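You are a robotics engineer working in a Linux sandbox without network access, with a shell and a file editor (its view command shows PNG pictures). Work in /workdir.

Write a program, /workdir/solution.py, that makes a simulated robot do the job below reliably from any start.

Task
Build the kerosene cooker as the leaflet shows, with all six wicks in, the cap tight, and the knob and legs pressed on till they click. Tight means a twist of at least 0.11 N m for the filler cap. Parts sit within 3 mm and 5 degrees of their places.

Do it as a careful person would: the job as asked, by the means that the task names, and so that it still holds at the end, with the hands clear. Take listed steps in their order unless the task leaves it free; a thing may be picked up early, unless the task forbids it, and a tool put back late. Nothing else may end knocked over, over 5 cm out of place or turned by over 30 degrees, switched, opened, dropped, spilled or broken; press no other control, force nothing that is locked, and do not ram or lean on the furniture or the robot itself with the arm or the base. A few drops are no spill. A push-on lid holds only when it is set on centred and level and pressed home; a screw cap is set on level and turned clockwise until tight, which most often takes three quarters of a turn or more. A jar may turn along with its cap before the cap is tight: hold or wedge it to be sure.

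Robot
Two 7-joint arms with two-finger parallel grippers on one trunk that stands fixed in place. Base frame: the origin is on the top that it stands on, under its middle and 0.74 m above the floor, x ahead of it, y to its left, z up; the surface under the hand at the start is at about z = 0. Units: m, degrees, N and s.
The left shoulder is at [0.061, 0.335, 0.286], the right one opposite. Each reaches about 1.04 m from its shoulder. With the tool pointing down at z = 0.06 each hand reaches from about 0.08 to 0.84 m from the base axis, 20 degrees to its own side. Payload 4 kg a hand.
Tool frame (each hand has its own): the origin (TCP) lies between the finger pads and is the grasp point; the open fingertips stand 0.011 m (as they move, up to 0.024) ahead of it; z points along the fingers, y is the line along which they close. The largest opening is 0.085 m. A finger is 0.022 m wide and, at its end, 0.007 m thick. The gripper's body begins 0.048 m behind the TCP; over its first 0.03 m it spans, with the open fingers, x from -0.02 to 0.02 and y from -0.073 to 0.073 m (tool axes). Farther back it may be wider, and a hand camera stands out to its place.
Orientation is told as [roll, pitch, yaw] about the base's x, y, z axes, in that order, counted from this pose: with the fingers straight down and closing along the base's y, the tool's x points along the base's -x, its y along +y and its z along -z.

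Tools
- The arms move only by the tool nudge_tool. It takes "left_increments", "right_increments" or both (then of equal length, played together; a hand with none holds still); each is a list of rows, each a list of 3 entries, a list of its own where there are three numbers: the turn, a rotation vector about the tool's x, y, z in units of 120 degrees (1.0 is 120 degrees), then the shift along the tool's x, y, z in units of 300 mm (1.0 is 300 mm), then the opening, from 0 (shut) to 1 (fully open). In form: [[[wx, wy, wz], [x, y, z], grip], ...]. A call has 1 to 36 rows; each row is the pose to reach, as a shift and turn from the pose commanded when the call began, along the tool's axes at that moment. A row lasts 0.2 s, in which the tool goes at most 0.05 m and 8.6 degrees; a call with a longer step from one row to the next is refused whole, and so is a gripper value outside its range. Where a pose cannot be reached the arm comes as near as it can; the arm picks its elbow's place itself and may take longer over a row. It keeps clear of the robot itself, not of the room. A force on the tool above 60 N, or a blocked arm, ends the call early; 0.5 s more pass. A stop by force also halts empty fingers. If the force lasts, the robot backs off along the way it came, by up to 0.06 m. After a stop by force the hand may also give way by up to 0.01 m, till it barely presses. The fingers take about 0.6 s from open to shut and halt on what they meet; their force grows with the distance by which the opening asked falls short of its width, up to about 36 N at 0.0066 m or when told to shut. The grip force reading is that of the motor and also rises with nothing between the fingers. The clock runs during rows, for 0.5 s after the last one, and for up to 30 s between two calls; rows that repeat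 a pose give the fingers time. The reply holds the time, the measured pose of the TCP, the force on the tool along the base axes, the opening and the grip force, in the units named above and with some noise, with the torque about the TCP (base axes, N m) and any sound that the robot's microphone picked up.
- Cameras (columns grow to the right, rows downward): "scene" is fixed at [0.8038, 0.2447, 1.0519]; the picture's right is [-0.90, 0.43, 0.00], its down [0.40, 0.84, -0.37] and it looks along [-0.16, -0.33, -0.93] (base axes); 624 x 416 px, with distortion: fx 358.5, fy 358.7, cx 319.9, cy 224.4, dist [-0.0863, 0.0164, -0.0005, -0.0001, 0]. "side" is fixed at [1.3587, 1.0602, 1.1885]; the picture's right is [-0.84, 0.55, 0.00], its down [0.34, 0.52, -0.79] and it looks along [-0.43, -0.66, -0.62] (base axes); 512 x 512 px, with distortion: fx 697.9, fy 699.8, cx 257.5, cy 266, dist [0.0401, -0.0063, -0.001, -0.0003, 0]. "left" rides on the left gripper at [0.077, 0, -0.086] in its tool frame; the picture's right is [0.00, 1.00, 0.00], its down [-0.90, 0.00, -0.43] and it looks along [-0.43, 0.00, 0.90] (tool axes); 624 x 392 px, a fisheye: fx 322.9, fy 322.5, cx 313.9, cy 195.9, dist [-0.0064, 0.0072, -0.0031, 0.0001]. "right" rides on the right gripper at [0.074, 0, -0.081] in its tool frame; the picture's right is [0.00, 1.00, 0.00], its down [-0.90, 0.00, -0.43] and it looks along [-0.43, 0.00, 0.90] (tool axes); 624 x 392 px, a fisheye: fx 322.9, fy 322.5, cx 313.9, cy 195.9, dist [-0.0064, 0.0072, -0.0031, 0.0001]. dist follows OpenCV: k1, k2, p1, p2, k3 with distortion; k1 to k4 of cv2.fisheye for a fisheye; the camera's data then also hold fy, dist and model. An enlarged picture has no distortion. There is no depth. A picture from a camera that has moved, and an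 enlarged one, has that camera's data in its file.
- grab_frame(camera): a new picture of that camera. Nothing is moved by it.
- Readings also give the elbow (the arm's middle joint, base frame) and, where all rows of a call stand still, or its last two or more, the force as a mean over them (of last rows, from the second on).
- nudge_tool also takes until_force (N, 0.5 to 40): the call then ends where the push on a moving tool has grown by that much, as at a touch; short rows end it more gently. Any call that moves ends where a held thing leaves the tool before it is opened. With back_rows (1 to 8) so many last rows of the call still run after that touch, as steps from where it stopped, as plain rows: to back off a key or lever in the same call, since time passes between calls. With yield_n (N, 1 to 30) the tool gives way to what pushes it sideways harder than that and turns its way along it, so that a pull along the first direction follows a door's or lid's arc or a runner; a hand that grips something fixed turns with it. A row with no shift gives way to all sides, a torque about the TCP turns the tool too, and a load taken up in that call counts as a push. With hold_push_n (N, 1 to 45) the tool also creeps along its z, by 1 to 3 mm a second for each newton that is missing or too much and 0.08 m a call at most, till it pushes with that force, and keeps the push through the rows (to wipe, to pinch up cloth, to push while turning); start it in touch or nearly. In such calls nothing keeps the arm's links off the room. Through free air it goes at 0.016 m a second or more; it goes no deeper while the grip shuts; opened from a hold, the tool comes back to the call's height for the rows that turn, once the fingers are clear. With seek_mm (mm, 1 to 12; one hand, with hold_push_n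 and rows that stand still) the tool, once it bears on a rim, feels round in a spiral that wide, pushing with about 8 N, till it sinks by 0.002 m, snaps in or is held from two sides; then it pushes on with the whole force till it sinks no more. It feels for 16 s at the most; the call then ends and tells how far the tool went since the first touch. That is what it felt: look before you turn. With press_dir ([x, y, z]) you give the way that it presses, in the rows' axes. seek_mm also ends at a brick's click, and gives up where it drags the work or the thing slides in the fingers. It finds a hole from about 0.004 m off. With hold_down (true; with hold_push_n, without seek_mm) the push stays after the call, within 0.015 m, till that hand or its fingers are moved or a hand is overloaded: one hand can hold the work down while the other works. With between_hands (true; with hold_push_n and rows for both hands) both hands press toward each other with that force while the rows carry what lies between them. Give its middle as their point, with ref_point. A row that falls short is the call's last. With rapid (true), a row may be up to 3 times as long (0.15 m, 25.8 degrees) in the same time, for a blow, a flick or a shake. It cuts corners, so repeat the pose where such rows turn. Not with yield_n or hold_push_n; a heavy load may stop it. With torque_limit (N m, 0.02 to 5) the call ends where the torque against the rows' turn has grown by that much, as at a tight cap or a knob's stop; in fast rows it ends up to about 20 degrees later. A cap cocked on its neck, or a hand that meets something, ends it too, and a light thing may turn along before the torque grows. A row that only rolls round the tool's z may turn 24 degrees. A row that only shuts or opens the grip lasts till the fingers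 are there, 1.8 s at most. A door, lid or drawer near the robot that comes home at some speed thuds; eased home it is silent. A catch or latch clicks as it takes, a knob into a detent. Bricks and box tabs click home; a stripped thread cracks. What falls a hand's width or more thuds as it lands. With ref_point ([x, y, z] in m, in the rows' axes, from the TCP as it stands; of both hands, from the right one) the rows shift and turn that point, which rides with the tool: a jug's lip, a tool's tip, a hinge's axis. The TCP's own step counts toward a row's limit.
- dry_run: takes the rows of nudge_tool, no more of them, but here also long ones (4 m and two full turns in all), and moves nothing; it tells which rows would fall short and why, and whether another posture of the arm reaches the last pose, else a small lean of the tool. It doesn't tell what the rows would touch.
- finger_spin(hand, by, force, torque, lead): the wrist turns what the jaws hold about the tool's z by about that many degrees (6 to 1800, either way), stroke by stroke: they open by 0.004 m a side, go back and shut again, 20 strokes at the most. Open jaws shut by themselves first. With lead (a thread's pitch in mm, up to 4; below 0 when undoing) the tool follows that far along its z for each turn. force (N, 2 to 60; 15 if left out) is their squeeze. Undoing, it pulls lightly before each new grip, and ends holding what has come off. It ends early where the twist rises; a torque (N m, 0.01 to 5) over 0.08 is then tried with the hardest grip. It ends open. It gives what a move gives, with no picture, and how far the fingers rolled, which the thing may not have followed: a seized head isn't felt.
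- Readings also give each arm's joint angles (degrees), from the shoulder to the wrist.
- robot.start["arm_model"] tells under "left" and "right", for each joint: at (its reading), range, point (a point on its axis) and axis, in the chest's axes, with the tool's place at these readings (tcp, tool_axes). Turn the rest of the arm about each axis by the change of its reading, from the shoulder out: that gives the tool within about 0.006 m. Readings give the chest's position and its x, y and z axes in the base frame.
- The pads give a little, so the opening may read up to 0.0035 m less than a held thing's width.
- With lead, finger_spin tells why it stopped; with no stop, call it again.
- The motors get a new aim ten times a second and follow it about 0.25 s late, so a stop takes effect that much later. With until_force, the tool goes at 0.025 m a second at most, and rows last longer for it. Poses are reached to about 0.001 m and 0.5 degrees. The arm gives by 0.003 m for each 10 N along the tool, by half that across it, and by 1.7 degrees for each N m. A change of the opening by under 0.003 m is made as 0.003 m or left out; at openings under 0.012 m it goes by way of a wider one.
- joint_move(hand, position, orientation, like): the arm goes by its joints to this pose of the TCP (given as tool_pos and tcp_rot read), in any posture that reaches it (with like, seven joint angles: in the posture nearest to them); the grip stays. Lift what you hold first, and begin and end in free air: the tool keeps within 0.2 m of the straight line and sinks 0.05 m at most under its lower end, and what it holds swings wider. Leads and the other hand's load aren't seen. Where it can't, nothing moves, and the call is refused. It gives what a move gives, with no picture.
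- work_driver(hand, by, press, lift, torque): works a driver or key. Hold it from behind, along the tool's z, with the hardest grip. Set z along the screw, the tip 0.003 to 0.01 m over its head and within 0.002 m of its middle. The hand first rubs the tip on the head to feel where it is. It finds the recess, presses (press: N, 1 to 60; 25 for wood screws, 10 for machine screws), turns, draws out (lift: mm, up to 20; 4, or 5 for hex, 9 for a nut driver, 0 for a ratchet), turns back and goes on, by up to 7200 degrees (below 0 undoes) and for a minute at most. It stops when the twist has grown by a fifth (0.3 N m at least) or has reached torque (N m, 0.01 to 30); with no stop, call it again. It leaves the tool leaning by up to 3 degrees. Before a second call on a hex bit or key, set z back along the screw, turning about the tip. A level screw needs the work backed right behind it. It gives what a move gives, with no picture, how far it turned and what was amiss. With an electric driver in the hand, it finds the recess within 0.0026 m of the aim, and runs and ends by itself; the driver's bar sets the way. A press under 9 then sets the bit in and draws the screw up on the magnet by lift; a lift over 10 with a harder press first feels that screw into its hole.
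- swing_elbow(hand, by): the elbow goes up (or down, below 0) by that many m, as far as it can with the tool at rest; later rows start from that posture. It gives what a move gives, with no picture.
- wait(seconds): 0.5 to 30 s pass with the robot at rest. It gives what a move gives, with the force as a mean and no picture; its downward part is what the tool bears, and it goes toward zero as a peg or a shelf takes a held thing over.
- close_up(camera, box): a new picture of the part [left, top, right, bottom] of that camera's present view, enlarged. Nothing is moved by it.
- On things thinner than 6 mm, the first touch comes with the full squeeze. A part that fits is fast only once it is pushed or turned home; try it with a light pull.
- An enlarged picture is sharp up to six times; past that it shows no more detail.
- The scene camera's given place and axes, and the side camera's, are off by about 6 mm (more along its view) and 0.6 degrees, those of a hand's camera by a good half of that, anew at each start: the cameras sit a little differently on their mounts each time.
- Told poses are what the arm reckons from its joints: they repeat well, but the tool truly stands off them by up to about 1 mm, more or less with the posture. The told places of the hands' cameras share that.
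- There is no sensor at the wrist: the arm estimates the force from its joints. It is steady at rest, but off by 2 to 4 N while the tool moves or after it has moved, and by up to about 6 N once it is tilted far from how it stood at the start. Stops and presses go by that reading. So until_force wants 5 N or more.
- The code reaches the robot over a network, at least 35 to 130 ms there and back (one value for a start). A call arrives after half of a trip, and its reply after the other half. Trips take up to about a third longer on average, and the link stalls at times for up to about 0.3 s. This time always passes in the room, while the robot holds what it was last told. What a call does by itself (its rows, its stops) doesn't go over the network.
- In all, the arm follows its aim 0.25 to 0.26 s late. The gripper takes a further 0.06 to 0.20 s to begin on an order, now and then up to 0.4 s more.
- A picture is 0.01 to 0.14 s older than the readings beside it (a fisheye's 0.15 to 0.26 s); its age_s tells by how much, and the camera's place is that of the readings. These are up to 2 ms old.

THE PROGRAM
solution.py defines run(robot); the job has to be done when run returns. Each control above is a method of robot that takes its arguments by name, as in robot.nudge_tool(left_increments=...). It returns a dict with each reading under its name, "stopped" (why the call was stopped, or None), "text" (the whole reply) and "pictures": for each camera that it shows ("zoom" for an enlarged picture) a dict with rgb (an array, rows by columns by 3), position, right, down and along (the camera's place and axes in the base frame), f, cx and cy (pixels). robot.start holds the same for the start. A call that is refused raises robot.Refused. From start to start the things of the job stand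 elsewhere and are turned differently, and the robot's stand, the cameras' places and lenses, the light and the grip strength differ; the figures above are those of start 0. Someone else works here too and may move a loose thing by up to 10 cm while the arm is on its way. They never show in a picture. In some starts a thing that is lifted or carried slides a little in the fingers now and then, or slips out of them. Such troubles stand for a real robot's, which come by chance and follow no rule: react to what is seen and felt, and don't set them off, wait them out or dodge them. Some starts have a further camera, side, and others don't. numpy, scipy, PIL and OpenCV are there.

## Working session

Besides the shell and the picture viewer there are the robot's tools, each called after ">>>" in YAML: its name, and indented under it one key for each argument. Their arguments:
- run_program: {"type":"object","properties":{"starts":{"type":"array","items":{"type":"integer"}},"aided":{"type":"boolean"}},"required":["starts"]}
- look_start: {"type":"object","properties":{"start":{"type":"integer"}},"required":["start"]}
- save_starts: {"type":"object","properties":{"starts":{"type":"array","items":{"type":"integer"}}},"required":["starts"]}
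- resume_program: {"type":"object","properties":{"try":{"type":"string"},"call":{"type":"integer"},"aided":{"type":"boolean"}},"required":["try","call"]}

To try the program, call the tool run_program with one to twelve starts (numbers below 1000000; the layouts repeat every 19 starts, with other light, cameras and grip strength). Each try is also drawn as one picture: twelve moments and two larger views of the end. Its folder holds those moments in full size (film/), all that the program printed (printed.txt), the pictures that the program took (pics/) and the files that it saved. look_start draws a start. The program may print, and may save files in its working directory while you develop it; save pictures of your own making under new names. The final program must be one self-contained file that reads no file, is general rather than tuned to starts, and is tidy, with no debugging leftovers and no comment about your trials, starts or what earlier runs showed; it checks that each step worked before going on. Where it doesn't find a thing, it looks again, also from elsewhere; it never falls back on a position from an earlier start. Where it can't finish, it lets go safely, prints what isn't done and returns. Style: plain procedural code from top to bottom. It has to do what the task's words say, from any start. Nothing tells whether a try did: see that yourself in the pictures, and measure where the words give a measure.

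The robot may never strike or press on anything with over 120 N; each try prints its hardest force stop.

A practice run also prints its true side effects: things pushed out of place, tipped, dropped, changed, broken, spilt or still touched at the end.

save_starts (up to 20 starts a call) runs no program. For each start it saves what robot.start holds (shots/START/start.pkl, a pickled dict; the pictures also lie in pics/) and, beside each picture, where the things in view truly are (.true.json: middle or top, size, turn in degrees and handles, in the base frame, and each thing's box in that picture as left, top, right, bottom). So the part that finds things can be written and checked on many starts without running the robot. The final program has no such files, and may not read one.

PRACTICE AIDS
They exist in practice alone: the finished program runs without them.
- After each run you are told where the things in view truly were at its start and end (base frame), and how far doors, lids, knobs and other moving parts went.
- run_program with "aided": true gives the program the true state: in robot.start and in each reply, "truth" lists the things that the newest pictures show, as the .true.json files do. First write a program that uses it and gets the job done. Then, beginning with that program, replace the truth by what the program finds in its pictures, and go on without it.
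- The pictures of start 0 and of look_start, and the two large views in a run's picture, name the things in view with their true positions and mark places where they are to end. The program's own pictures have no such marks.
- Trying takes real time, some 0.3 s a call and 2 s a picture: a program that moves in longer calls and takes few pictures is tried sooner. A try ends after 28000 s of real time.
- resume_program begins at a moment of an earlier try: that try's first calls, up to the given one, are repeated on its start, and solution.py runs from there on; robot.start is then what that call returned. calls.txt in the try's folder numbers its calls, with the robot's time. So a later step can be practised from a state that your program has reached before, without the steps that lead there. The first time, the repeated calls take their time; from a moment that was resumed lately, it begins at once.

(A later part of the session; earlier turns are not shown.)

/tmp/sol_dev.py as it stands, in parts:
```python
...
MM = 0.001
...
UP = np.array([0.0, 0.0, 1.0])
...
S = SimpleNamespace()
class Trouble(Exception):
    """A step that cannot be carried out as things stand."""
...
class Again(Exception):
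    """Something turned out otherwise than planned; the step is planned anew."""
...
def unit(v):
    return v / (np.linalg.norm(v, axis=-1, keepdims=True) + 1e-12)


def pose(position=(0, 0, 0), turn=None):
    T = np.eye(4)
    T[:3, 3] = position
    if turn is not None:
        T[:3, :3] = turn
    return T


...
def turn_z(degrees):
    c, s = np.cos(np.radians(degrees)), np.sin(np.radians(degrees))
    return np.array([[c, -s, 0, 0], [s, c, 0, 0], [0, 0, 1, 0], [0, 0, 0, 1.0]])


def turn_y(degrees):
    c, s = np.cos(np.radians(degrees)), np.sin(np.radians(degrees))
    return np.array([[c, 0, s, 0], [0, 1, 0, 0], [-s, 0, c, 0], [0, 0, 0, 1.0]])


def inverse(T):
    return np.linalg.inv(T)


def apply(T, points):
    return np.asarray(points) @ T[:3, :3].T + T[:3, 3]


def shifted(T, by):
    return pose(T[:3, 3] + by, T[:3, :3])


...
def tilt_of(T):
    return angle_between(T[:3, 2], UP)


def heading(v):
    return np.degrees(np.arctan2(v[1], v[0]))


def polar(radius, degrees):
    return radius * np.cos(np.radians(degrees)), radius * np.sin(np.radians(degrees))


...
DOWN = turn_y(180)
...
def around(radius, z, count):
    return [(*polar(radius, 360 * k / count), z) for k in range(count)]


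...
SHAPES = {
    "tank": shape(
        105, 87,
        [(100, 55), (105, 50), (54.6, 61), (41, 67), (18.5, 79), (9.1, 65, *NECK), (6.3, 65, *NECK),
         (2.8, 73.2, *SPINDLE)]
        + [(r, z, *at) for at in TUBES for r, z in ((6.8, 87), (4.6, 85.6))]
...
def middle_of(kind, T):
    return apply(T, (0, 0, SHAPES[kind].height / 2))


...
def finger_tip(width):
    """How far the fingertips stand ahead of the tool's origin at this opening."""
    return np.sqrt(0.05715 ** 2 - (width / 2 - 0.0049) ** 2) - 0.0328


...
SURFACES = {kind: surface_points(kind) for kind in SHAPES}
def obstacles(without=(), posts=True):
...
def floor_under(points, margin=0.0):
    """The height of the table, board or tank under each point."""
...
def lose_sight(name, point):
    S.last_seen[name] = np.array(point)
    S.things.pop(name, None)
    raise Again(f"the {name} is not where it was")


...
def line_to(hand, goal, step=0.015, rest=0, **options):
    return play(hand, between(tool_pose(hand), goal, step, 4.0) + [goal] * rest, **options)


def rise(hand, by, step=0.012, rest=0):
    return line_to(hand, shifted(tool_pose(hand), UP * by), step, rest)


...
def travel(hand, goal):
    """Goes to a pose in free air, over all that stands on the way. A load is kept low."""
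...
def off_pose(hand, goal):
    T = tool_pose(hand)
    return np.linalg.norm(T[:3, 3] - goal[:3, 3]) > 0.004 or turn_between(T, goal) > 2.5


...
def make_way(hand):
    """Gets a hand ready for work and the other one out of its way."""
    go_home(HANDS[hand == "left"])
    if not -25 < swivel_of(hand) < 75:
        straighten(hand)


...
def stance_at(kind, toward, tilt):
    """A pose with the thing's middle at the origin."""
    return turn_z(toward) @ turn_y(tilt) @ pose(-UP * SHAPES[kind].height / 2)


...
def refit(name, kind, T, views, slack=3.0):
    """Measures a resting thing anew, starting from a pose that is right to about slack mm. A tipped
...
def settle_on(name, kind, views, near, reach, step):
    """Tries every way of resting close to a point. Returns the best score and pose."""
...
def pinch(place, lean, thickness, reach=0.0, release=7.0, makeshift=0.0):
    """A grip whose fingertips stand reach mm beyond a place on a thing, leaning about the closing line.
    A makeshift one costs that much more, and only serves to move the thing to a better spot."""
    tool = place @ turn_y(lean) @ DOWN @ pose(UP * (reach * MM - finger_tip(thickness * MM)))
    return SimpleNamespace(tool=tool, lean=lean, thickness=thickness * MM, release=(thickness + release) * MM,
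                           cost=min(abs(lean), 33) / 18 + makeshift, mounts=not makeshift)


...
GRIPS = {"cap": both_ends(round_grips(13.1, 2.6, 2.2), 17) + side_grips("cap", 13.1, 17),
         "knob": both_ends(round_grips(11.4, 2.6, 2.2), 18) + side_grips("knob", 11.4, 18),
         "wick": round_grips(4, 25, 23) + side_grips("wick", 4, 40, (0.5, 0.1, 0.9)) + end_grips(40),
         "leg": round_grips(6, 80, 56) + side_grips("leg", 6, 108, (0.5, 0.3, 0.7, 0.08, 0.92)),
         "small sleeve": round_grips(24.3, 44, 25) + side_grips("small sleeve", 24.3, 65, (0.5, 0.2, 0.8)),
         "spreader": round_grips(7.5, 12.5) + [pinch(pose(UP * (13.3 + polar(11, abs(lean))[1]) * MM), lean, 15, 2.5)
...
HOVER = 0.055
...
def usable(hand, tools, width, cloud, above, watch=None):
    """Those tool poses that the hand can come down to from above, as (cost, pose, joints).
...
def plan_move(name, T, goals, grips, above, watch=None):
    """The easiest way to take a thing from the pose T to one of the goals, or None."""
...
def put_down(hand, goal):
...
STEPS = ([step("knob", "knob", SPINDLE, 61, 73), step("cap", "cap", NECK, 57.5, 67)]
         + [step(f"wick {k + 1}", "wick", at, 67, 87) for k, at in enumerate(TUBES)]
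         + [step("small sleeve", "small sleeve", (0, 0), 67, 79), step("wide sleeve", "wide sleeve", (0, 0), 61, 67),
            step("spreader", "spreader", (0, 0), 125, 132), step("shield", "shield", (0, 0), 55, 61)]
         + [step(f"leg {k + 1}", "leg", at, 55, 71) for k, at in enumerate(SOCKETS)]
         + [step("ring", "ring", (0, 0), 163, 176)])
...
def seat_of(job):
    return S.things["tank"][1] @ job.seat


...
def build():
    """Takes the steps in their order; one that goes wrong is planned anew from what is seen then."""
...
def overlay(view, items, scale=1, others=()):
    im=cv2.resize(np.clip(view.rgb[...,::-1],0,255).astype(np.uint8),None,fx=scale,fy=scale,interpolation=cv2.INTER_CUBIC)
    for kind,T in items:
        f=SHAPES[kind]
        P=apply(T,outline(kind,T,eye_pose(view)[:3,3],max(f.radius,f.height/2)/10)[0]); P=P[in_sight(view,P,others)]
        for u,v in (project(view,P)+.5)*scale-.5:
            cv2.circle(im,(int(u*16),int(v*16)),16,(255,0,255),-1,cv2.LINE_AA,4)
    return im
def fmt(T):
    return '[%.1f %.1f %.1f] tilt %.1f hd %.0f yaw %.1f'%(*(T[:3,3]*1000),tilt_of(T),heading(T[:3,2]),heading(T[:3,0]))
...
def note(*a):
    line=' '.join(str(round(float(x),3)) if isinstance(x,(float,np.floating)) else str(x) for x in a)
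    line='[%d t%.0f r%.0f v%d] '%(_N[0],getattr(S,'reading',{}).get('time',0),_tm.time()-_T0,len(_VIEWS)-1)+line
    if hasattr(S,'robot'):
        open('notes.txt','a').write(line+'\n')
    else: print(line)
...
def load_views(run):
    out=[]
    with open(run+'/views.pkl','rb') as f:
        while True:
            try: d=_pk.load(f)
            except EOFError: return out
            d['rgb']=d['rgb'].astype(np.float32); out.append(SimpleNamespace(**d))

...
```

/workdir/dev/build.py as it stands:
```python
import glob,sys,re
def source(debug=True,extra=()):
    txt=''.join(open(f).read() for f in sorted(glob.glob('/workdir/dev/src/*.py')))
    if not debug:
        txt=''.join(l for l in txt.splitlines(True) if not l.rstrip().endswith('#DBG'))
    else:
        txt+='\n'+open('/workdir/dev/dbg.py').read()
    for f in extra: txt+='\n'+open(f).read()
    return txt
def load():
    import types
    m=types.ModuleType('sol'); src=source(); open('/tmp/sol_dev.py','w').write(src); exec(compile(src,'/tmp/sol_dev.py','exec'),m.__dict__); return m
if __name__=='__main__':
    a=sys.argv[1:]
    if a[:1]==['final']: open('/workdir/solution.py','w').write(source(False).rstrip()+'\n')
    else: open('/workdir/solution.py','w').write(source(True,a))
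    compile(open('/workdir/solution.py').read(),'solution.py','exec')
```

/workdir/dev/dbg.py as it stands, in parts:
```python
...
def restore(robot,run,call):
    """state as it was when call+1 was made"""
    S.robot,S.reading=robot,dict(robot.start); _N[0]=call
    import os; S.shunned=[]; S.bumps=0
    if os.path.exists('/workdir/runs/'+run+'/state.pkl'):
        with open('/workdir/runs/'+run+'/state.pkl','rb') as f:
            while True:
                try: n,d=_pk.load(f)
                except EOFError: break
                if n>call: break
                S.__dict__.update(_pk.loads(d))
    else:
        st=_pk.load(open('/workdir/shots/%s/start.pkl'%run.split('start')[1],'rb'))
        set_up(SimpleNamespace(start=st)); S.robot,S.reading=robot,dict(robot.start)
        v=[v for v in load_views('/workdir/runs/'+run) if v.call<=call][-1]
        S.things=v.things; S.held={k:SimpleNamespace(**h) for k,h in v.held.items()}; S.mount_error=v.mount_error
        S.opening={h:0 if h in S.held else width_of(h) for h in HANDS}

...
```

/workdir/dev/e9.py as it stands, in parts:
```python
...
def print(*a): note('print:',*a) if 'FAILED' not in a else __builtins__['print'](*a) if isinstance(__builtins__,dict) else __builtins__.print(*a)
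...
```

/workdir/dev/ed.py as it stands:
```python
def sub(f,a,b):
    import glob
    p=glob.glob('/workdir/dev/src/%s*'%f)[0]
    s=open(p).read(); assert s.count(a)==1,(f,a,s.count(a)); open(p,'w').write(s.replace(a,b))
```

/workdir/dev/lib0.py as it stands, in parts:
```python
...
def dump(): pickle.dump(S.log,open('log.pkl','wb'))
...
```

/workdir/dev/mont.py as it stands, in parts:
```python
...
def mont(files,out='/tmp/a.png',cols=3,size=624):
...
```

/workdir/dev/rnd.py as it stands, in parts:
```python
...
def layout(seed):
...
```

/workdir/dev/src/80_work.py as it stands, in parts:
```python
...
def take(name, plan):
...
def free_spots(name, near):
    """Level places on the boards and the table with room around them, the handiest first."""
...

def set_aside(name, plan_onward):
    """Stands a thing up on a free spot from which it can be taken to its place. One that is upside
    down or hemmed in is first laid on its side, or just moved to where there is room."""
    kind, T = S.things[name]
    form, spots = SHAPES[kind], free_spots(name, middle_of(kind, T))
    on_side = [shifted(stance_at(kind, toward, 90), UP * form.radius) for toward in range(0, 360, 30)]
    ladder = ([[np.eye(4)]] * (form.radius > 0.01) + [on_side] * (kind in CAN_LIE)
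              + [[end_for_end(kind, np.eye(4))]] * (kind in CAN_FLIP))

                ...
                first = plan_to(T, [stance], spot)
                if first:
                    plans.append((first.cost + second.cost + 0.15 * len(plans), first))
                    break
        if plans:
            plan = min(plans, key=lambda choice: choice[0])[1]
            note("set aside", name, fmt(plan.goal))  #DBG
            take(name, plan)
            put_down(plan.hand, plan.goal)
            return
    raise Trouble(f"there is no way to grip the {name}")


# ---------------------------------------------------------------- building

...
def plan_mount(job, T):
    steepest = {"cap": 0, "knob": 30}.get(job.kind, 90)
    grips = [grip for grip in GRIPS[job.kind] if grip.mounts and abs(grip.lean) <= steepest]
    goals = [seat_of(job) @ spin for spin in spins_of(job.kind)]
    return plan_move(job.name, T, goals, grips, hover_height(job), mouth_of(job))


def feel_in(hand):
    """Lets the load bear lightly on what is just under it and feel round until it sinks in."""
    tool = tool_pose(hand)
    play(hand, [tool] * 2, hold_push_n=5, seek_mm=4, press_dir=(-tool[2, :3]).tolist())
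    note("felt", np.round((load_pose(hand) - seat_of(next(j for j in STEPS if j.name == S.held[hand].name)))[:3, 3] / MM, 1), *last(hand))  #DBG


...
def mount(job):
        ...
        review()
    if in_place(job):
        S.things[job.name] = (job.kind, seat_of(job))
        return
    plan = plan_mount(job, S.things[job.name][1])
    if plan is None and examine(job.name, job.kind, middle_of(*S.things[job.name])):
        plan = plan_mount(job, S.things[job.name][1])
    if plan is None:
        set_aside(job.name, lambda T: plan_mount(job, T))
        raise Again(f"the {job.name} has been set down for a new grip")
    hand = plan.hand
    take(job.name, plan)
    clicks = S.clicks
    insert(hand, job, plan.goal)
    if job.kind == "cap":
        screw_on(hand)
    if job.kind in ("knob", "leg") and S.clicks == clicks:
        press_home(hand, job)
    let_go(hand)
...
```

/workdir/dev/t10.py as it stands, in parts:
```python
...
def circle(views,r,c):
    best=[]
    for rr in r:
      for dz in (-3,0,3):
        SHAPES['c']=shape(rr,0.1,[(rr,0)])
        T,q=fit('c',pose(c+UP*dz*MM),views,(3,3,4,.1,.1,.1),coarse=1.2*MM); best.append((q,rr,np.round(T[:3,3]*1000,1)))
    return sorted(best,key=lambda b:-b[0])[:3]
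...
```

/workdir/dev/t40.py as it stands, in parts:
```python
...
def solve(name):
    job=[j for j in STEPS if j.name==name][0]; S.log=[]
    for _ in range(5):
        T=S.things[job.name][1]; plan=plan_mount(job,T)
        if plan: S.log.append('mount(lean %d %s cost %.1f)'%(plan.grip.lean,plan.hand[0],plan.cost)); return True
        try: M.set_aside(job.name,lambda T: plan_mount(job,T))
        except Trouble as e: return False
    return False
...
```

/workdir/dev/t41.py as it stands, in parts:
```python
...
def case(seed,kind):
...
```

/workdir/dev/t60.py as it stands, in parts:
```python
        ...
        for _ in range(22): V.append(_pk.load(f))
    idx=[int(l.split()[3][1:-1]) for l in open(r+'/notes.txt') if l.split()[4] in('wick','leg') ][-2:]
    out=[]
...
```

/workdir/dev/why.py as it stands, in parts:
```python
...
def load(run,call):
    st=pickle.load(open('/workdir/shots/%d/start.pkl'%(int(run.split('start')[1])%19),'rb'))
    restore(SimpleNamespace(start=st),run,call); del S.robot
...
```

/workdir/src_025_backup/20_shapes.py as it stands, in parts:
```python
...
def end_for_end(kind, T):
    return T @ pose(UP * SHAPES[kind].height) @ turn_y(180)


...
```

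```bash
cd /workdir/dev; cp -r src ../src_026_backup; cat > /tmp/p.py <<'EOF'
from ed import sub
sub('80','''def set_aside(name, plan_onward):''','''def room_around(kind, T, points):
    """How far the nearest of the points stays off a thing; below 0 if one lies inside it."""
    form, (x, y, z) = SHAPES[kind], apply(inverse(T), points).T
    return np.maximum(np.hypot(x, y) - form.radius, np.abs(z - form.height / 2) - form.height / 2).min(initial=0.04)


def pushed(kind, T, aim, by):
    """Where a thing goes when a point on its axis is pushed along. The far end of a rod lags."""
    rest = 2 * (middle_of(kind, T) - aim)
    return pose(aim + by) @ turn_z(heading(rest - by) - heading(rest) if rest.any() else 0) @ pose(-aim) @ T


def free_pushes(name):
    """The pushes (aim, by) that run a thing into nothing, those first that leave it the most room."""
    kind, T = S.things[name]
    middle, heights, fences = middle_of(kind, T), apply(T, SURFACES[kind])[:, 2], obstacles([name])
    fences = fences[(fences[:, 2] > heights.min() + 0.003) & (fences[:, 2] < heights.max() + 0.012)]
    fences[:, 2] = middle[2]
    least, pushes = min(room_around(kind, T, fences), 0.002) - 0.0015, []
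    ends = (-0.4, 0.4) if kind in ("wick", "leg") and tilt_of(T) > 45 else ()
    for aim in [middle + end * SHAPES[kind].height * T[:3, 2] for end in (0,) + ends]:
        for by in around(0.05, 0, 24) + around(0.03, 0, 24):
            rooms = [room_around(kind, pushed(kind, T, aim, k * np.array(by)), fences) for k in np.linspace(0.1, 1, 10)]
            gain = np.subtract(*(np.linalg.norm(fences - at, axis=1).min(initial=0.06) for at in (aim + by, aim)))
            if min(rooms) > least:
                pushes.append((rooms[-1] + gain, aim, np.array(by)))
    return [push[1:] for push in sorted(pushes, key=lambda push: -push[0])]


def plan_shove(name):
    """The hand, and its poses before and after, for the best push that a hand has room for."""
    kind, T = S.things[name]
    clouds = obstacles(), obstacles([name])
    for aim, by in free_pushes(name):
        tips = next(at for at in aim - np.arange(0, 0.2, 0.002)[:, None] * unit(by) if room_around(kind, T, at) > 0.014)
        way = by * (1 + 0.006 / np.linalg.norm(by))
        tips[2] = floor_under(np.linspace(tips, tips + way, 8), 0.012).max() + 0.002
        tools = [shifted(turn_z(heading(by) + a) @ turn_y(lean) @ DOWN @ pose(-UP * finger_tip(0)),
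                         tips + UP * polar(0.011, abs(lean))[1])
                 for a in range(0, 360, 45) for lean in (0, 20, -20)]
        options = [(cost + (tool @ pose(UP * finger_tip(0)))[2, 3] / 0.004, hand, tool)
                   for hand in HANDS for cost, tool, _ in usable(hand, tools, 0, clouds[0], HOVER)
                   if all(usable(hand, [shifted(tool, k * way)], 0, clouds[1], HOVER) for k in (0.35, 0.7, 1))]
        if options and tips[2] < aim[2] + 0.002:
            _, hand, tool = min(options, key=lambda option: option[0])
            return SimpleNamespace(hand=hand, start=tool, end=shifted(tool, way), goal=pushed(kind, T, aim, by))
    raise Trouble(f"there is no way to grip the {name}")


def shove(name):
    """Pushes a thing that cannot be gripped where it is a little way off with the shut fingertips."""
    plan, kind = plan_shove(name), S.things[name][0]
    hand = plan.hand
    note("shove", name, hand, fmt(plan.start), fmt(plan.end), fmt(plan.goal))  #DBG
    make_way(hand)
    S.opening[hand] = 0
    travel(hand, shifted(plan.start, UP * HOVER))
    S.shunned.append(plan.start)
    if not off_pose(hand, shifted(plan.start, UP * HOVER)):
        if not line_to(hand, plan.start, 0.004, until_force=10)["stopped"]:
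            line_to(hand, plan.end, 0.003, rest=2, until_force=10)
        rise(hand, HOVER)
    S.opening[hand] = 0.04
    rise(hand, 0.025, rest=2)
    lose_sight(name, middle_of(kind, plan.goal))


def set_aside(name, plan_onward):''')
sub('80','''            put_down(plan.hand, plan.goal)
            return
    raise Trouble(f"there is no way to grip the {name}")
''','''            put_down(plan.hand, plan.goal)
            return
    shove(name)
''')
EOF
PYTHONPATH=. python3 /tmp/p.py; python3 lint.py
cat > t61.py <<'EOF'
import sys,time; from t41 import *
def fake_shove(name):
    t=time.time(); p=M.plan_shove(name); k,T=S.things[name]; S.things[name]=(k,p.goal); S.log.append('shove(%s %s %.0fs)'%(p.hand[0],np.round((p.end-p.start)[:2,3]*1000),time.time()-t))
M.shove=fake_shove
if sys.argv[0].endswith('t61.py'):
  for a in sys.argv[1:]:
    k,s=a.split(':'); k=k.replace('_',' '); t=time.time()
    if k.startswith('025'):
        name=s.replace('_',' '); run=k.replace(' ','_')
        call=[int(l[1:].split()[0]) for l in open('/workdir/runs/'+run+'/notes.txt') if 'FAILED '+name in l][0]
        load(run,call)
    elif k=='rnd':
        s,name=s.split(','); name=name.replace('_',' '); rnd.layout(int(s))
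        for j in STEPS:
            if j.name==name: break
            S.things[j.name]=(j.kind,seat_of(j))
    else: name=case(int(s),k)[0].name
    T=S.things[name][1]; kind=S.things[name][0]
    cl=[(np.linalg.norm(apply(U,SURFACES[k])[:,None]-apply(T,[(0,0,z) for z in np.linspace(0,SHAPES[kind].height,9)]),axis=2).min()/MM,nm) for nm,(k,U) in S.things.items() if nm!=name]
    print(a,[(round(d),nm) for d,nm in sorted(cl)[:2]],solve(name),S.log,'%.0fs'%(time.time()-t),flush=True)
EOF
export OMP_NUM_THREADS=1 OPENBLAS_NUM_THREADS=1; (python3 t61.py 025_start21:cap 025_start23:leg_1 025_start20:wick_3 rnd:1021,cap rnd:1051,small_sleeve > /tmp/r1.txt 2>&1 & python3 t61.py cap:0 cap:2 cap:4 knob:2 knob:9 leg:11 leg:28 > /tmp/r2.txt 2>&1; wait); cat /tmp/r1.txt /tmp/r2.txt
```

```text
undefined set()
2048 lines
025_start21:cap [(14, 'tank'), (120, 'left board')] False [] 11s
025_start23:leg_1 [(4, 'right board'), (8, 'leaflet')] False [] 8s
025_start20:wick_3 [(5, 'tank'), (16, 'wick 2')] False [] 22s
rnd:1021,cap [(15, 'right board'), (54, 'spreader')] False ['shove(l [48. 28.] 0s)'] 4s
rnd:1051,small_sleeve [(38, 'right board'), (51, 'shield')] False [] 4s
cap:0 [(20, 'right board'), (64, 'tank')] True ['shove(l [48. 28.] 1s)', 'aside(tilt 90 lean -90 r cost 2.4)', 'aside(tilt 0 lean -40 r cost 3.1)', 'mount(lean 0 r cost 0.7)'] 24s
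cap:2 [(15, 'right board'), (51, 'wide sleeve')] True ['shove(l [56.  0.] 0s)', 'aside(tilt 90 lean 105 l cost 3.7)', 'aside(tilt 0 lean -28 l cost 3.1)', 'mount(lean 0 l cost 0.5)'] 16s
cap:4 [(16, 'wide sleeve'), (43, 'right board')] False [] 7s
knob:2 [(14, 'tank'), (52, 'left board')] True ['shove(r [40. 40.] 2s)', 'aside(tilt 0 lean 56 r cost 4.8)', 'mount(lean 0 l cost 0.7)'] 9s
knob:9 [(12, 'tank'), (85, 'left board')] True ['shove(l [-40.  40.] 7s)', 'shove(l [56.  0.] 0s)', 'aside(tilt 90 lean 75 l cost 3.5)', 'aside(tilt 0 lean -40 l cost 3.1)', 'mount(lean 0 l cost 0.4)'] 35s
leg:11 [(10, 'tank'), (34, 'right board')] True ['shove(l [ 28. -48.] 6s)', 'aside(tilt 90 lean 75 r cost 4.6)', 'mount(lean 56 l cost 2.6)'] 18s
leg:28 [(15, 'right board'), (38, 'leg holder 1')] False ['shove(r [ 0. 56.] 6s)', 'shove(r [ 0. 56.] 4s)', 'shove(l [  0. -36.] 4s)', 'shove(r [ 0. 56.] 3s)', 'shove(r [  0. -36.] 4s)'] 30s
```

```bash
cd /workdir/dev; cat > t62.py <<'EOF'
import sys,time; from t61 import *
def setup(a):
    k,s=a.split(':'); k=k.replace('_',' ')
    if k.startswith('025'):
        name=s.replace('_',' '); run=k.replace(' ','_')
        call=[int(l[1:].split()[0]) for l in open('/workdir/runs/'+run+'/notes.txt') if 'FAILED '+name in l][0]
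        load(run,call)
    elif k=='rnd':
        s,name=s.split(','); name=name.replace('_',' '); rnd.layout(int(s))
        for j in STEPS:
            if j.name==name: break
            S.things[j.name]=(j.kind,seat_of(j))
    else: name=case(int(s),k)[0].name
    return name
def plot(name):
    kind,T=S.things[name]; c=middle_of(kind,T); im=np.full((500,500,3),255,np.uint8)
    px=lambda p:(int(250-(p[1]-c[1])*1600),int(250-(p[0]-c[0])*1600))
    cl=obstacles([name]); cl=cl[cl[:,2].argsort()]
    for p in cl: cv2.circle(im,px(p),2,tuple(map(int,cv2.applyColorMap(np.uint8([[min(p[2]*1600,255)]]),cv2.COLORMAP_JET)[0,0])),-1)
    for p in apply(T,SURFACES[kind]): cv2.circle(im,px(p),1,(0,0,0),-1)
    P=M.free_pushes(name)
    for aim,by in P[:60]: cv2.arrowedLine(im,px(aim),px(aim+by),(255,0,255),1)
    cv2.putText(im,'%s %s'%(a,np.round(c*1000)),(5,20),0,.5,(0,0,0),1)
    return im
if sys.argv[0].endswith('t62.py'):
  from mont import mont
  ims=[]
  for a in sys.argv[1:]: ims.append(plot(setup(a)))
  mont(ims,cols=4,size=400)
EOF
python3 t62.py 025_start21:cap 025_start23:leg_1 025_start20:wick_3 rnd:1021,cap rnd:1051,small_sleeve cap:4 leg:28 knob:9
```

```text
(no output)
```

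View /tmp/a.png

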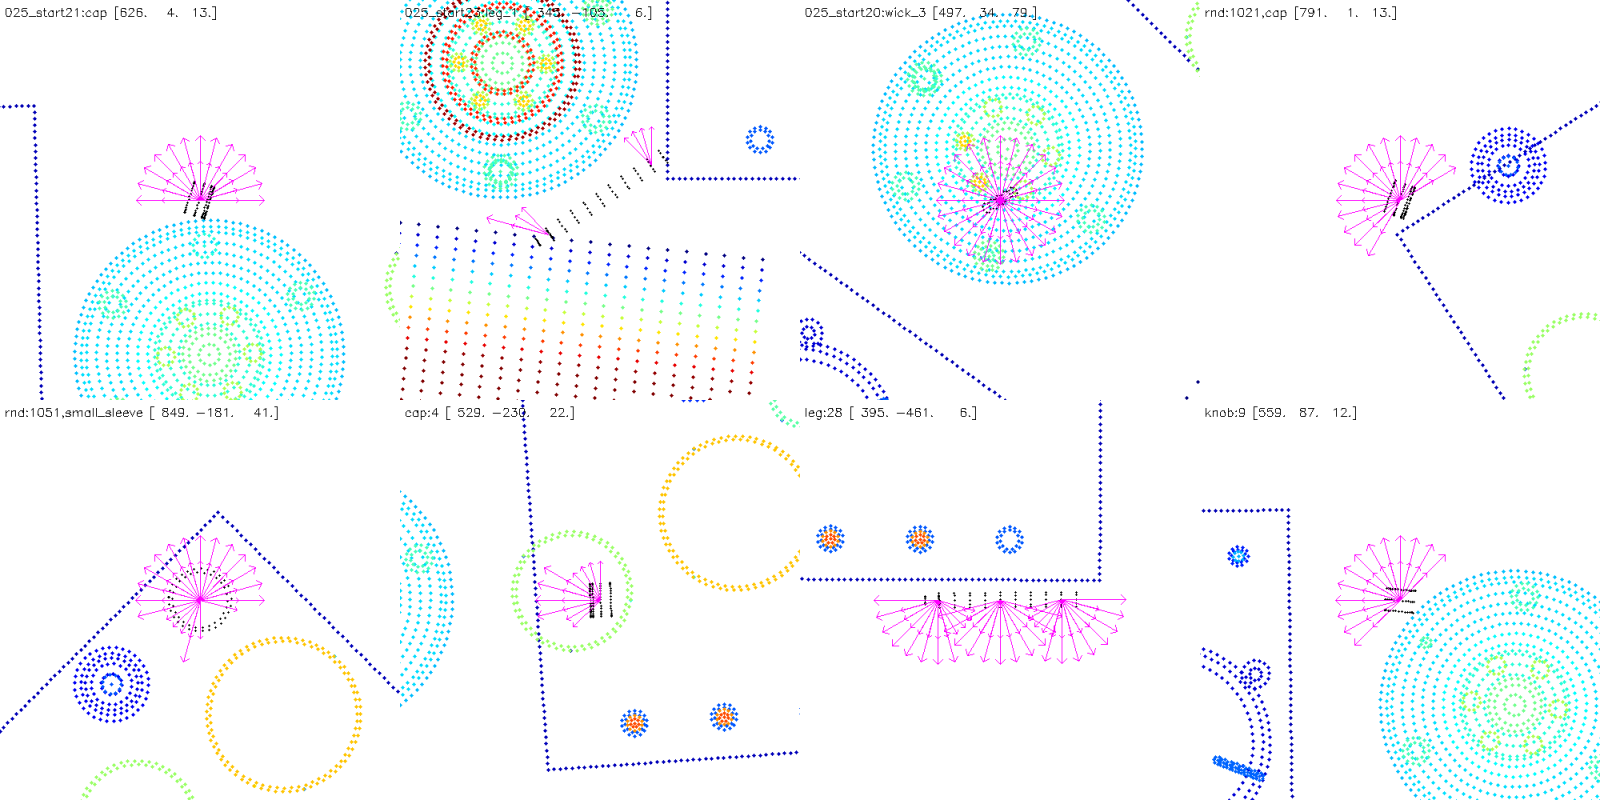

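```bash
cd /workdir/dev; python3 - <<'EOF'
s=open('src/80_work.py').read()
a=s.index('def room_around'); b=s.index('# ---------------------------------------------------------------- building')
new='''def plan_aside(name, plan_onward):
    """A move that stands a thing up on a free spot from which it can be taken further, or None. One
    that is upside down or hemmed in is first laid on its side, or just moved to where there is room.
    The spreader is set on its rim, from where it tips upright."""
    kind, T = S.things[name]
    spots = free_spots(name, middle_of(kind, T))
    on_side = [stance_at(kind, toward, 60 if kind == "spreader" else 90) for toward in range(0, 360, 30)]
    on_side = [shifted(stance, -UP * apply(stance, SURFACES[kind])[:, 2].min()) for stance in on_side]
    ladder = ([[np.eye(4)]] * (SHAPES[kind].radius > 0.01) + [on_side] * (kind != "ring")
              + [[end_for_end(kind, np.eye(4))]] * (kind in ("cap", "knob")))

    def plan_to(start, stances, spot):
        goals = [shifted(stance, spot) @ turn_z(a) for stance in stances for a in range(0, 360, 15)]
        return plan_move(name, start, goals, GRIPS[kind], 0.04)

    for rung, stances in enumerate(ladder):
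        plans = []
        for spot in spots if tilt_of(stances[0]) > tilt_of(T) - 125 else ():
            if len(plans) == 3 or not plan_to(T, stances, spot):
                continue
            onward = [(plan_to(shifted(stance, spot), ladder[rung - 1], spot) if rung
                       else plan_onward(shifted(stance, spot)), stance) for stance in stances]
            for second, stance in sorted((way for way in onward if way[0]), key=lambda way: way[0].cost):
                first = plan_to(T, [stance], spot)
                if first:
                    plans.append((first.cost + second.cost + 0.15 * len(plans), first))
                    break
        if plans:
            return min(plans, key=lambda choice: choice[0])[1]
    return None


def room_around(kind, T, points):
    """How far the nearest of the points stays off a thing; below 0 if one lies inside it."""
    form, (x, y, z) = SHAPES[kind], apply(inverse(T), points).T
    return np.maximum(np.hypot(x, y) - form.radius, np.abs(z - form.height / 2) - form.height / 2).min(initial=0.04)


def pushed(kind, T, aim, by):
    """Where a thing goes when a point on its axis is pushed along. The far end of a rod lags."""
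    rest = 2 * (middle_of(kind, T) - aim)
    return pose(aim + by) @ turn_z(heading(rest - by) - heading(rest) if rest.any() else 0) @ pose(-aim) @ T


def free_pushes(name):
    """The pushes (aim, by) that run a thing into nothing, those first that leave it the most room."""
    kind, T = S.things[name]
    middle, heights, fences = middle_of(kind, T), apply(T, SURFACES[kind])[:, 2], obstacles([name])
    fences = fences[(fences[:, 2] > heights.min() + 0.003) & (fences[:, 2] < heights.max() + 0.012)]
    fences[:, 2] = middle[2]
    least, pushes = min(room_around(kind, T, fences), 0.002) - 0.0015, []
    ends = (-0.4, 0.4) if kind in ("wick", "leg") and tilt_of(T) > 45 else ()
    for aim in [middle + end * SHAPES[kind].height * T[:3, 2] for end in (0,) + ends]:
        for by in np.array(around(0.06, 0, 24) + around(0.03, 0, 24)):
            rooms = [room_around(kind, pushed(kind, T, aim, k * by), fences) for k in np.linspace(0.05, 1, 20)]
            if min(rooms) > least:
                pushes.append((rooms[-1] + np.linalg.norm(fences - aim - by, axis=1).min(initial=0.04), aim, by))
    return [push[1:] for push in sorted(pushes, key=lambda push: -push[0])]


def plan_push(name, aim, by):
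    """How a hand can give a thing this push with its shut fingertips, or None."""
    (kind, T), way, options = S.things[name], by + 0.004 * unit(by), []
    clouds = obstacles(), obstacles([name])
    for aside in (0, 0.007, -0.007):
        line = aim + aside * np.cross(UP, unit(by)) - np.arange(0, 0.2, 0.002)[:, None] * unit(by)
        tips = next(at for at in line if room_around(kind, T, at) > 0.013)
        tips[2] = floor_under(np.linspace(tips, tips + way, 8), 0.008).max() + 0.0015
        if tips[2] < aim[2] + 0.002:
            options += [(abs(aside) / 0.007 + abs(lean) / 20, hand,
                         shifted(turn_z(heading(by) + a) @ turn_y(lean) @ DOWN @ pose(-UP * finger_tip(0)),
                                 tips + UP * polar(0.011, abs(lean))[1]))
                        for a in range(0, 360, 90) for lean in (0, 15, -15, 30, -30) for hand in HANDS]
    for _, hand, tool in sorted(options, key=lambda option: option[0]):
        if all(usable(hand, [shifted(tool, k * way)], 0, clouds[k > 0], HOVER) for k in (0, 1, 0.35, 0.7)):
            return SimpleNamespace(hand=hand, start=tool, end=shifted(tool, way), goal=pushed(kind, T, aim, by))
    return None


def shove(name):
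    """Pushes a thing that no hand can grip a little way off, if it can be to where one can."""
    kind, plan = S.things[name][0], None
    for aim, by in free_pushes(name):
        push = plan_push(name, aim, by)
        plan = plan or push
        if push and plan_move(name, push.goal, [push.goal], GRIPS[kind], HOVER):
            plan = push
            break
    if plan is None:
        raise Trouble(f"there is no way to grip the {name}")
    note("shove", name, plan.hand, fmt(plan.start), fmt(plan.end), fmt(plan.goal))  #DBG
    hand, hover = plan.hand, shifted(plan.start, UP * HOVER)
    make_way(hand)
    S.opening[hand] = 0
    travel(hand, hover)
    if not off_pose(hand, hover):
        if not line_to(hand, plan.start, 0.004, until_force=10)["stopped"]:
            line_to(hand, plan.end, 0.003, rest=2, until_force=10)
        rise(hand, HOVER)
    S.opening[hand] = 0.04
    rise(hand, 0.025, rest=2)
    lose_sight(name, middle_of(kind, plan.goal))


'''
s=s[:a]+new+s[b:]
s=s.replace('''def feel_in(hand):''','''def plan_clearing(job, other):
    """A move that takes a later part out of the way of this one, or None if that does not help."""
    def helps(T):
        things, S.things = S.things, {**S.things, other.name: (other.kind, T)}
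        plan = plan_mount(job, things[job.name][1]) or plan_aside(job.name, lambda U: plan_mount(job, U))
        S.things = things
        return plan

    if np.linalg.norm((S.things[other.name][1] - S.things[job.name][1])[:2, 3]) > 0.2 or not helps(pose(-UP)):
        return None
    return plan_aside(other.name, lambda T: plan_mount(other, T) and helps(T))


def free_up(job):
    """For a part that no grip takes to its place: sets it down for a new grip, or else moves what is
    in the way, or else pushes it out into the open."""
    name, plan = job.name, plan_aside(job.name, lambda T: plan_mount(job, T))
    for other in STEPS[STEPS.index(job) + 1:]:
        if plan is None and other.name in S.things and SHAPES[other.kind].radius > 0.015:
            name, plan = other.name, plan_clearing(job, other)
    if plan is None:
        shove(job.name)
    note("set aside", name, fmt(plan.goal))  #DBG
    take(name, plan)
    put_down(plan.hand, plan.goal)
    raise Again(f"the {name} has been set down anew")


def feel_in(hand):''')
s=s.replace('''        set_aside(job.name, lambda T: plan_mount(job, T))
        raise Again(f"the {job.name} has been set down for a new grip")
''','''        free_up(job)
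''')
open('src/80_work.py','w').write(s)
EOF
cat > /tmp/p.py <<'EOF'
from ed import sub
sub('20','(28.9, 7.3), (20.5, 0)], [(7.45, 11, 24.5)],','(28.9, 7.3), (20.5, 2), (18.6, 0)],\n                      [(7.45, 11, 24.5)],')
sub('20','''[(7.45, 11, 24.5)],
                      [(0, 29, 7, 9.7)''','''[(7.45, 11, 24.5)], [(0, 29, 7, 9.7)''')
sub('70','''                                               for lean in (40, -40, 52, -52)],
''','''                                               for lean in (40, -40, 52, -52)]
         + [pinch(pose(UP * 8.5 * MM), lean, 57.8, 5, makeshift=0.1) for lean in (110, -110, 120, -120)],
''')
EOF
PYTHONPATH=. python3 /tmp/p.py; python3 lint.py; grep -n '"spreader": shape' -A2 src/20_shapes.py
cat > t61.py <<'EOF'
import sys,time; from why import *
import why, rnd
from t41 import case
def fake_take(name,plan): S.log.append('%s aside(tilt %d lean %d %s)'%(name,tilt_of(plan.goal),plan.grip.lean,plan.hand[0])); S.things[name]=(S.things[name][0],plan.goal if name!='spreader' else pose(plan.goal[:3,3]*(1,1,0)+UP*floor_under(plan.goal[:3,3])))
M.take=fake_take; M.put_down=lambda *a: None
class Shoved(Exception): pass
def fake_make_way(hand): raise Shoved(sys._getframe(1).f_locals['plan'])
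M.make_way=fake_make_way
def solve(name):
    job=[j for j in STEPS if j.name==name][0]; S.log=[]
    for _ in range(7):
        T=S.things[job.name][1]; plan=plan_mount(job,T)
        if plan: S.log.append('mount'); return True
        try: M.free_up(job)
        except Again: pass
        except Shoved as e: p=e.args[0]; S.things[name]=(job.kind,p.goal); S.log.append('shove(%s %s)'%(p.hand[0],np.round((p.end-p.start)[:2,3]*1000)))
        except Trouble as e: return False
    return False
def setup(a):
    k,s=a.split(':'); k=k.replace('_',' ')
    if k.startswith('025'):
        name=s.replace('_',' '); run=k.replace(' ','_')
        call=[int(l[1:].split()[0]) for l in open('/workdir/runs/'+run+'/notes.txt') if 'FAILED '+name in l][0]
        load(run,call)
    elif k=='rnd':
        s,name=s.split(','); name=name.replace('_',' '); rnd.layout(int(s))
        for j in STEPS:
            if j.name==name: break
            S.things[j.name]=(j.kind,seat_of(j))
    else: name=case(int(s),k)[0].name
    return name
if sys.argv[0].endswith('t61.py'):
  for a in sys.argv[1:]:
    t=time.time(); name=setup(a)
    print(a,solve(name),S.log,'%.0fs'%(time.time()-t),flush=True)
EOF
export OMP_NUM_THREADS=1 OPENBLAS_NUM_THREADS=1; (timeout 500 python3 t61.py 025_start21:cap 025_start23:leg_1 025_start20:wick_3 rnd:1021,cap rnd:1051,small_sleeve > /tmp/r1.txt 2>&1 & timeout 500 python3 t61.py cap:0 cap:2 cap:4 knob:2 knob:9 leg:11 leg:28 > /tmp/r2.txt 2>&1; wait); cat /tmp/r1.txt /tmp/r2.txt
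```

```text
undefined set()
2079 lines
63:    "spreader": shape(29, 26, [(6, 26.1), (7.45, 24.6), (28.5, 10.1), (28.9, 7.3), (20.5, 2), (18.6, 0)],
64-                      [(7.45, 11, 24.5)], [(0, 29, 7, 9.7), (0, 20.5, 0, 7), (0, 7.4, 10, 24.5)]),
65-    "shield": tube_shape(60.2, 57.4, 100, colour="dark", face=around(59, 80, 8)),
025_start21:cap True ['shove(l [ 0. 64.])', 'cap aside(tilt 90 lean 61 l)', 'cap aside(tilt 0 lean -28 l)', 'mount'] 32s
025_start23:leg_1 False ['shove(l [33.  9.])'] 17s
025_start20:wick_3 False [] 25s
rnd:1021,cap True ['shove(l [17. 62.])', 'cap aside(tilt 0 lean -33 r)', 'mount'] 7s
rnd:1051,small_sleeve False [] 16s
cap:0 True ['shove(r [62. 17.])', 'cap aside(tilt 90 lean -90 r)', 'cap aside(tilt 0 lean -40 r)', 'mount'] 28s
cap:2 True ['wide sleeve aside(tilt 0 lean 0 r)', 'cap aside(tilt 90 lean 90 l)', 'cap aside(tilt 0 lean -40 l)', 'mount'] 51s
cap:4 True ['wide sleeve aside(tilt 0 lean 0 l)', 'cap aside(tilt 0 lean 61 r)', 'mount'] 26s
knob:2 True ['shove(r [-62. -17.])', 'knob aside(tilt 0 lean 50 r)', 'mount'] 17s
knob:9 True ['shove(l [ 55. -32.])', 'knob aside(tilt 90 lean -90 l)', 'knob aside(tilt 0 lean -40 l)', 'mount'] 22s
leg:11 True ['shove(r [-55. -32.])', 'leg 2 aside(tilt 90 lean 105 r)', 'mount'] 22s
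leg:28 True ['shove(l [-17. -29.])', 'leg 1 aside(tilt 90 lean -105 r)', 'mount'] 7s
```

```bash
cd /workdir/dev; cat > t63.py <<'EOF'
from t61 import *
name=setup('rnd:1051,small_sleeve'); why.why(name)
for o in('shield','spreader'):
    k=S.things.pop(o); print('without',o); why.why(name); S.things[o]=k
print({k:np.round(T[:3,3]*1000) for k,(kk,T) in S.things.items() if 'wick' not in k})
EOF
python3 t63.py | cut -c1-220
cat > t64.py <<'EOF'
import build,sys; M=build.load(); globals().update(M.__dict__)
V=load_views('/workdir/runs/025_start23'); S.held={}; S.verbose=0
for ids in ((94,95),(103,104),(109,110),(125,126)):
    v=V[ids[1]]; S.mount_error=v.mount_error; S.things={k:t for k,t in v.things.items() if k!='spreader'}
    views=[V[i] for i in ids]; near=np.array([.556,-.134,.024]) if ids[0]<120 else np.array([.551,-.118,.024])
    sc,T=settle_on('spreader','spreader',views,near,.016,.0016); T,sh=refit('spreader','spreader',T,views,1.0); print(ids,sc,sh,fmt(T))
    if ids[0]==94:
        for i in(100,105,121):
            U,s=refit('spreader','spreader',T,[V[i]],3.0); print('  look',i,s,fmt(U))
        from mont import mont; mont([overlay(V[i],[('spreader',T)]) for i in (94,95,105)],cols=3,size=500)
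        import pickle; pickle.dump(T,open('/tmp/spr.pkl','wb'))
EOF
python3 t64.py
```

```text
small sleeve [849.4 -180.8 8.9] tilt 0.0 hd 122 yaw 60.5 tank [539.8 27.0 -0.0] tilt 0.0 hd 0 yaw 119.8
  lean 0 True l pick {'reach': 24} place {'OK': 21, 'reach': 3} | r pick {'reach': 24} place {'OK': 21, 'reach': 3}
  lean 15 True l pick {'reach': 24} place {'OK': 20, 'reach': 4} | r pick {'reach': 24} place {'OK': 21, 'reach': 3}
  lean -15 True l pick {'reach': 24} place {'OK': 22, 'reach': 2} | r pick {'reach': 24} place {'OK': 22, 'reach': 2}
  lean 28 True l pick {'reach': 24} place {'OK': 19, 'reach': 5} | r pick {'reach': 18, 'gap': 6} place {'OK': 16, 'reach': 8}
  lean -28 True l pick {'reach': 24} place {'reach': 6, 'OK': 18} | r pick {'reach': 19, 'gap': 5} place {'OK': 15, 'reach': 9}
  lean 50 True l pick {'reach': 21, 'gap': 3} place {'reach': 11, 'gap': 13} | r pick {'reach': 17, 'gap': 7} place {'gap': 12, 'reach': 12}
  lean 56 True l pick {'gap': 3, 'reach': 21} place {'reach': 14, 'gap': 10} | r pick {'reach': 17, 'gap': 7} place {'gap': 11, 'reach': 13}
  lean 61 True l pick {'gap': 3, 'reach': 21} place {'reach': 16, 'gap': 8} | r pick {'reach': 18, 'gap': 6} place {'gap': 9, 'reach': 15}
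  lean -33 True l pick {'reach': 24} place {'reach': 8, 'gap': 16} | r pick {'reach': 18, 'gap': 6} place {'gap': 14, 'reach': 10}
  lean -40 True l pick {'reach': 24} place {'reach': 10, 'gap': 14} | r pick {'reach': 17, 'gap': 7} place {'gap': 14, 'reach': 10}
  lean 61 False l pick {'gap': 3, 'reach': 21} place {'reach': 16, 'gap': 8} | r pick {'reach': 18, 'gap': 6} place {'gap': 9, 'reach': 15}
  lean -61 False l pick {'reach': 21, 'floor-11': 3} place {'reach': 12, 'gap': 12} | r pick {'reach': 17, 'floor-11': 7} place {'gap': 12, 'reach': 12}
  lean 61 False l pick {'gap': 3, 'reach': 21} place {'reach': 17, 'floor1': 7} | r pick {'reach': 18, 'gap': 6} place {'floor1': 8, 'reach': 16}
  lean -61 False l pick {'reach': 21, 'floor-30': 3} place {'reach': 12, 'floor1': 12} | r pick {'reach': 17, 'floor-30': 7} place {'floor1': 12, 'reach': 12}
  lean 61 False l pick {'gap': 3, 'reach': 21} place {'reach': 16, 'OK': 6, 'gap': 2} | r pick {'reach': 18, 'gap': 6} place {'arm': 1, 'OK': 7, 'gap': 1, 'reach': 15}
  lean -61 False l pick {'reach': 21, 'gap': 3} place {'reach': 12, 'OK': 9, 'gap': 3} | r pick {'reach': 17, 'gap': 7} place {'OK': 10, 'reach': 11, 'arm': 1, 'gap': 2}
without shield
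small sleeve [849.4 -180.8 8.9] tilt 0.0 hd 122 yaw 60.5 tank [539.8 27.0 -0.0] tilt 0.0 hd 0 yaw 119.8
  lean 0 True l pick {'reach': 24} place {'OK': 21, 'reach': 3} | r pick {'reach': 24} place {'OK': 21, 'reach': 3}
  lean 15 True l pick {'reach': 24} place {'OK': 20, 'reach': 4} | r pick {'reach': 24} place {'OK': 21, 'reach': 3}
  lean -15 True l pick {'reach': 24} place {'OK': 22, 'reach': 2} | r pick {'reach': 24} place {'OK': 22, 'reach': 2}
  lean 28 True l pick {'reach': 24} place {'OK': 19, 'reach': 5} | r pick {'reach': 18, 'OK': 6} place {'OK': 16, 'reach': 8}
  lean -28 True l pick {'reach': 24} place {'reach': 6, 'OK': 18} | r pick {'reach': 19, 'OK': 5} place {'OK': 15, 'reach': 9}
  lean 50 True l pick {'reach': 21, 'OK': 2, 'gap': 1} place {'reach': 11, 'gap': 13} | r pick {'reach': 17, 'arm': 1, 'OK': 5, 'gap': 1} place {'gap': 12, 'reach': 12}
  lean 56 True l pick {'OK': 1, 'reach': 21, 'gap': 2} place {'reach': 14, 'gap': 10} | r pick {'reach': 17, 'arm': 1, 'gap': 3, 'OK': 3} place {'gap': 11, 'reach': 13}
  lean 61 True l pick {'OK': 1, 'reach': 21, 'gap': 2} place {'reach': 16, 'gap': 8} | r pick {'reach': 18, 'gap': 5, 'OK': 1} place {'gap': 9, 'reach': 15}
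  lean -33 True l pick {'reach': 24} place {'reach': 8, 'gap': 16} | r pick {'reach': 18, 'gap': 3, 'OK': 3} place {'gap': 14, 'reach': 10}
  lean -40 True l pick {'reach': 24} place {'reach': 10, 'gap': 14} | r pick {'reach': 17, 'OK': 4, 'gap': 3} place {'gap': 14, 'reach': 10}
  lean 61 False l pick {'OK': 1, 'reach': 21, 'gap': 2} place {'reach': 16, 'gap': 8} | r pick {'reach': 18, 'gap': 5, 'OK': 1} place {'gap': 9, 'reach': 15}
  lean -61 False l pick {'reach': 21, 'floor-11': 3} place {'reach': 12, 'gap': 12} | r pick {'reach': 17, 'floor-11': 7} place {'gap': 12, 'reach': 12}
  lean 61 False l pick {'OK': 1, 'reach': 21, 'gap': 2} place {'reach': 17, 'floor1': 7} | r pick {'reach': 18, 'gap': 5, 'OK': 1} place {'floor1': 8, 'reach': 16}
  lean -61 False l pick {'reach': 21, 'floor-30': 3} place {'reach': 12, 'floor1': 12} | r pick {'reach': 17, 'floor-30': 7} place {'floor1': 12, 'reach': 12}
  lean 61 False l pick {'OK': 1, 'reach': 21, 'gap': 2} place {'reach': 16, 'OK': 6, 'gap': 2} | r pick {'reach': 18, 'arm': 1, 'gap': 3, 'OK': 2} place {'arm': 1, 'OK': 7, 'gap': 1, 'reach': 15}
  lean -61 False l pick {'reach': 21, 'OK': 1, 'gap': 2} place {'reach': 12, 'OK': 9, 'gap': 3} | r pick {'reach': 17, 'gap': 5, 'OK': 2} place {'OK': 10, 'reach': 11, 'arm': 1, 'gap': 2}
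without spreader
small sleeve [849.4 -180.8 8.9] tilt 0.0 hd 122 yaw 60.5 tank [539.8 27.0 -0.0] tilt 0.0 hd 0 yaw 119.8
  lean 0 True l pick {'reach': 24} place {'OK': 21, 'reach': 3} | r pick {'reach': 24} place {'OK': 21, 'reach': 3}
  lean 15 True l pick {'reach': 24} place {'OK': 20, 'reach': 4} | r pick {'reach': 24} place {'OK': 21, 'reach': 3}
  lean -15 True l pick {'reach': 24} place {'OK': 22, 'reach': 2} | r pick {'reach': 24} place {'OK': 22, 'reach': 2}
  lean 28 True l pick {'reach': 24} place {'OK': 19, 'reach': 5} | r pick {'reach': 18, 'gap': 6} place {'OK': 16, 'reach': 8}
  lean -28 True l pick {'reach': 24} place {'reach': 6, 'OK': 18} | r pick {'reach': 19, 'gap': 5} place {'OK': 15, 'reach': 9}
  lean 50 True l pick {'reach': 21, 'gap': 3} place {'reach': 11, 'gap': 13} | r pick {'reach': 17, 'gap': 7} place {'gap': 12, 'reach': 12}
  lean 56 True l pick {'gap': 3, 'reach': 21} place {'reach': 14, 'gap': 10} | r pick {'reach': 17, 'gap': 7} place {'gap': 11, 'reach': 13}
  lean 61 True l pick {'gap': 3, 'reach': 21} place {'reach': 16, 'gap': 8} | r pick {'reach': 18, 'gap': 6} place {'gap': 9, 'reach': 15}
  lean -33 True l pick {'reach': 24} place {'reach': 8, 'gap': 16} | r pick {'reach': 18, 'gap': 6} place {'gap': 14, 'reach': 10}
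  lean -40 True l pick {'reach': 24} place {'reach': 10, 'gap': 14} | r pick {'reach': 17, 'gap': 7} place {'gap': 14, 'reach': 10}
  lean 61 False l pick {'gap': 3, 'reach': 21} place {'reach': 16, 'gap': 8} | r pick {'reach': 18, 'gap': 6} place {'gap': 9, 'reach': 15}
  lean -61 False l pick {'reach': 21, 'floor-11': 3} place {'reach': 12, 'gap': 12} | r pick {'reach': 17, 'floor-11': 7} place {'gap': 12, 'reach': 12}
  lean 61 False l pick {'gap': 3, 'reach': 21} place {'reach': 17, 'floor1': 7} | r pick {'reach': 18, 'gap': 6} place {'floor1': 8, 'reach': 16}
  lean -61 False l pick {'reach': 21, 'floor-30': 3} place {'reach': 12, 'floor1': 12} | r pick {'reach': 17, 'floor-30': 7} place {'floor1': 12, 'reach': 12}
  lean 61 False l pick {'gap': 3, 'reach': 21} place {'reach': 16, 'OK': 6, 'gap': 2} | r pick {'reach': 18, 'gap': 6} place {'arm': 1, 'OK': 7, 'gap': 1, 'reach': 15}
  lean -61 False l pick {'reach': 21, 'gap': 3} place {'reach': 12, 'OK': 9, 'gap': 3} | r pick {'reach': 17, 'gap': 7} place {'OK': 10, 'reach': 11, 'arm': 1, 'gap': 2}
{'tank': array([540.,  27.,  -0.]), 'left board': array([310., 229.,  -0.]), 'right board': array([ 713., -202.,   -0.]), 'leaflet': array([303., -94.,   0.]), 'leg 1': array([ 580., -237.,    9.]), 'leg holder 1': array
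(94, 95) 0.47391137423180496 0.568395269154772 [560.9 -125.5 11.3] tilt 35.7 hd -119 yaw 57.5
  look 100 0.5438824889184922 [560.4 -126.3 10.7] tilt 35.0 hd -119 yaw 56.8
  look 105 0.572421103115944 [560.7 -126.1 11.1] tilt 35.7 hd -119 yaw 56.8
  look 121 0.5581005468168477 [560.2 -125.6 11.3] tilt 35.5 hd -127 yaw 62.4
(103, 104) 0.4807743011412965 0.5782581776245078 [560.7 -125.9 11.8] tilt 35.8 hd -119 yaw 49.8
(109, 110) 0.45966953416352807 0.5647297720074349 [559.8 -125.8 11.7] tilt 35.7 hd -126 yaw 59.7
(125, 126) 0.39326448885921095 0.5406668692117382 [559.3 -113.3 11.5] tilt 35.8 hd -152 yaw 43.4
```

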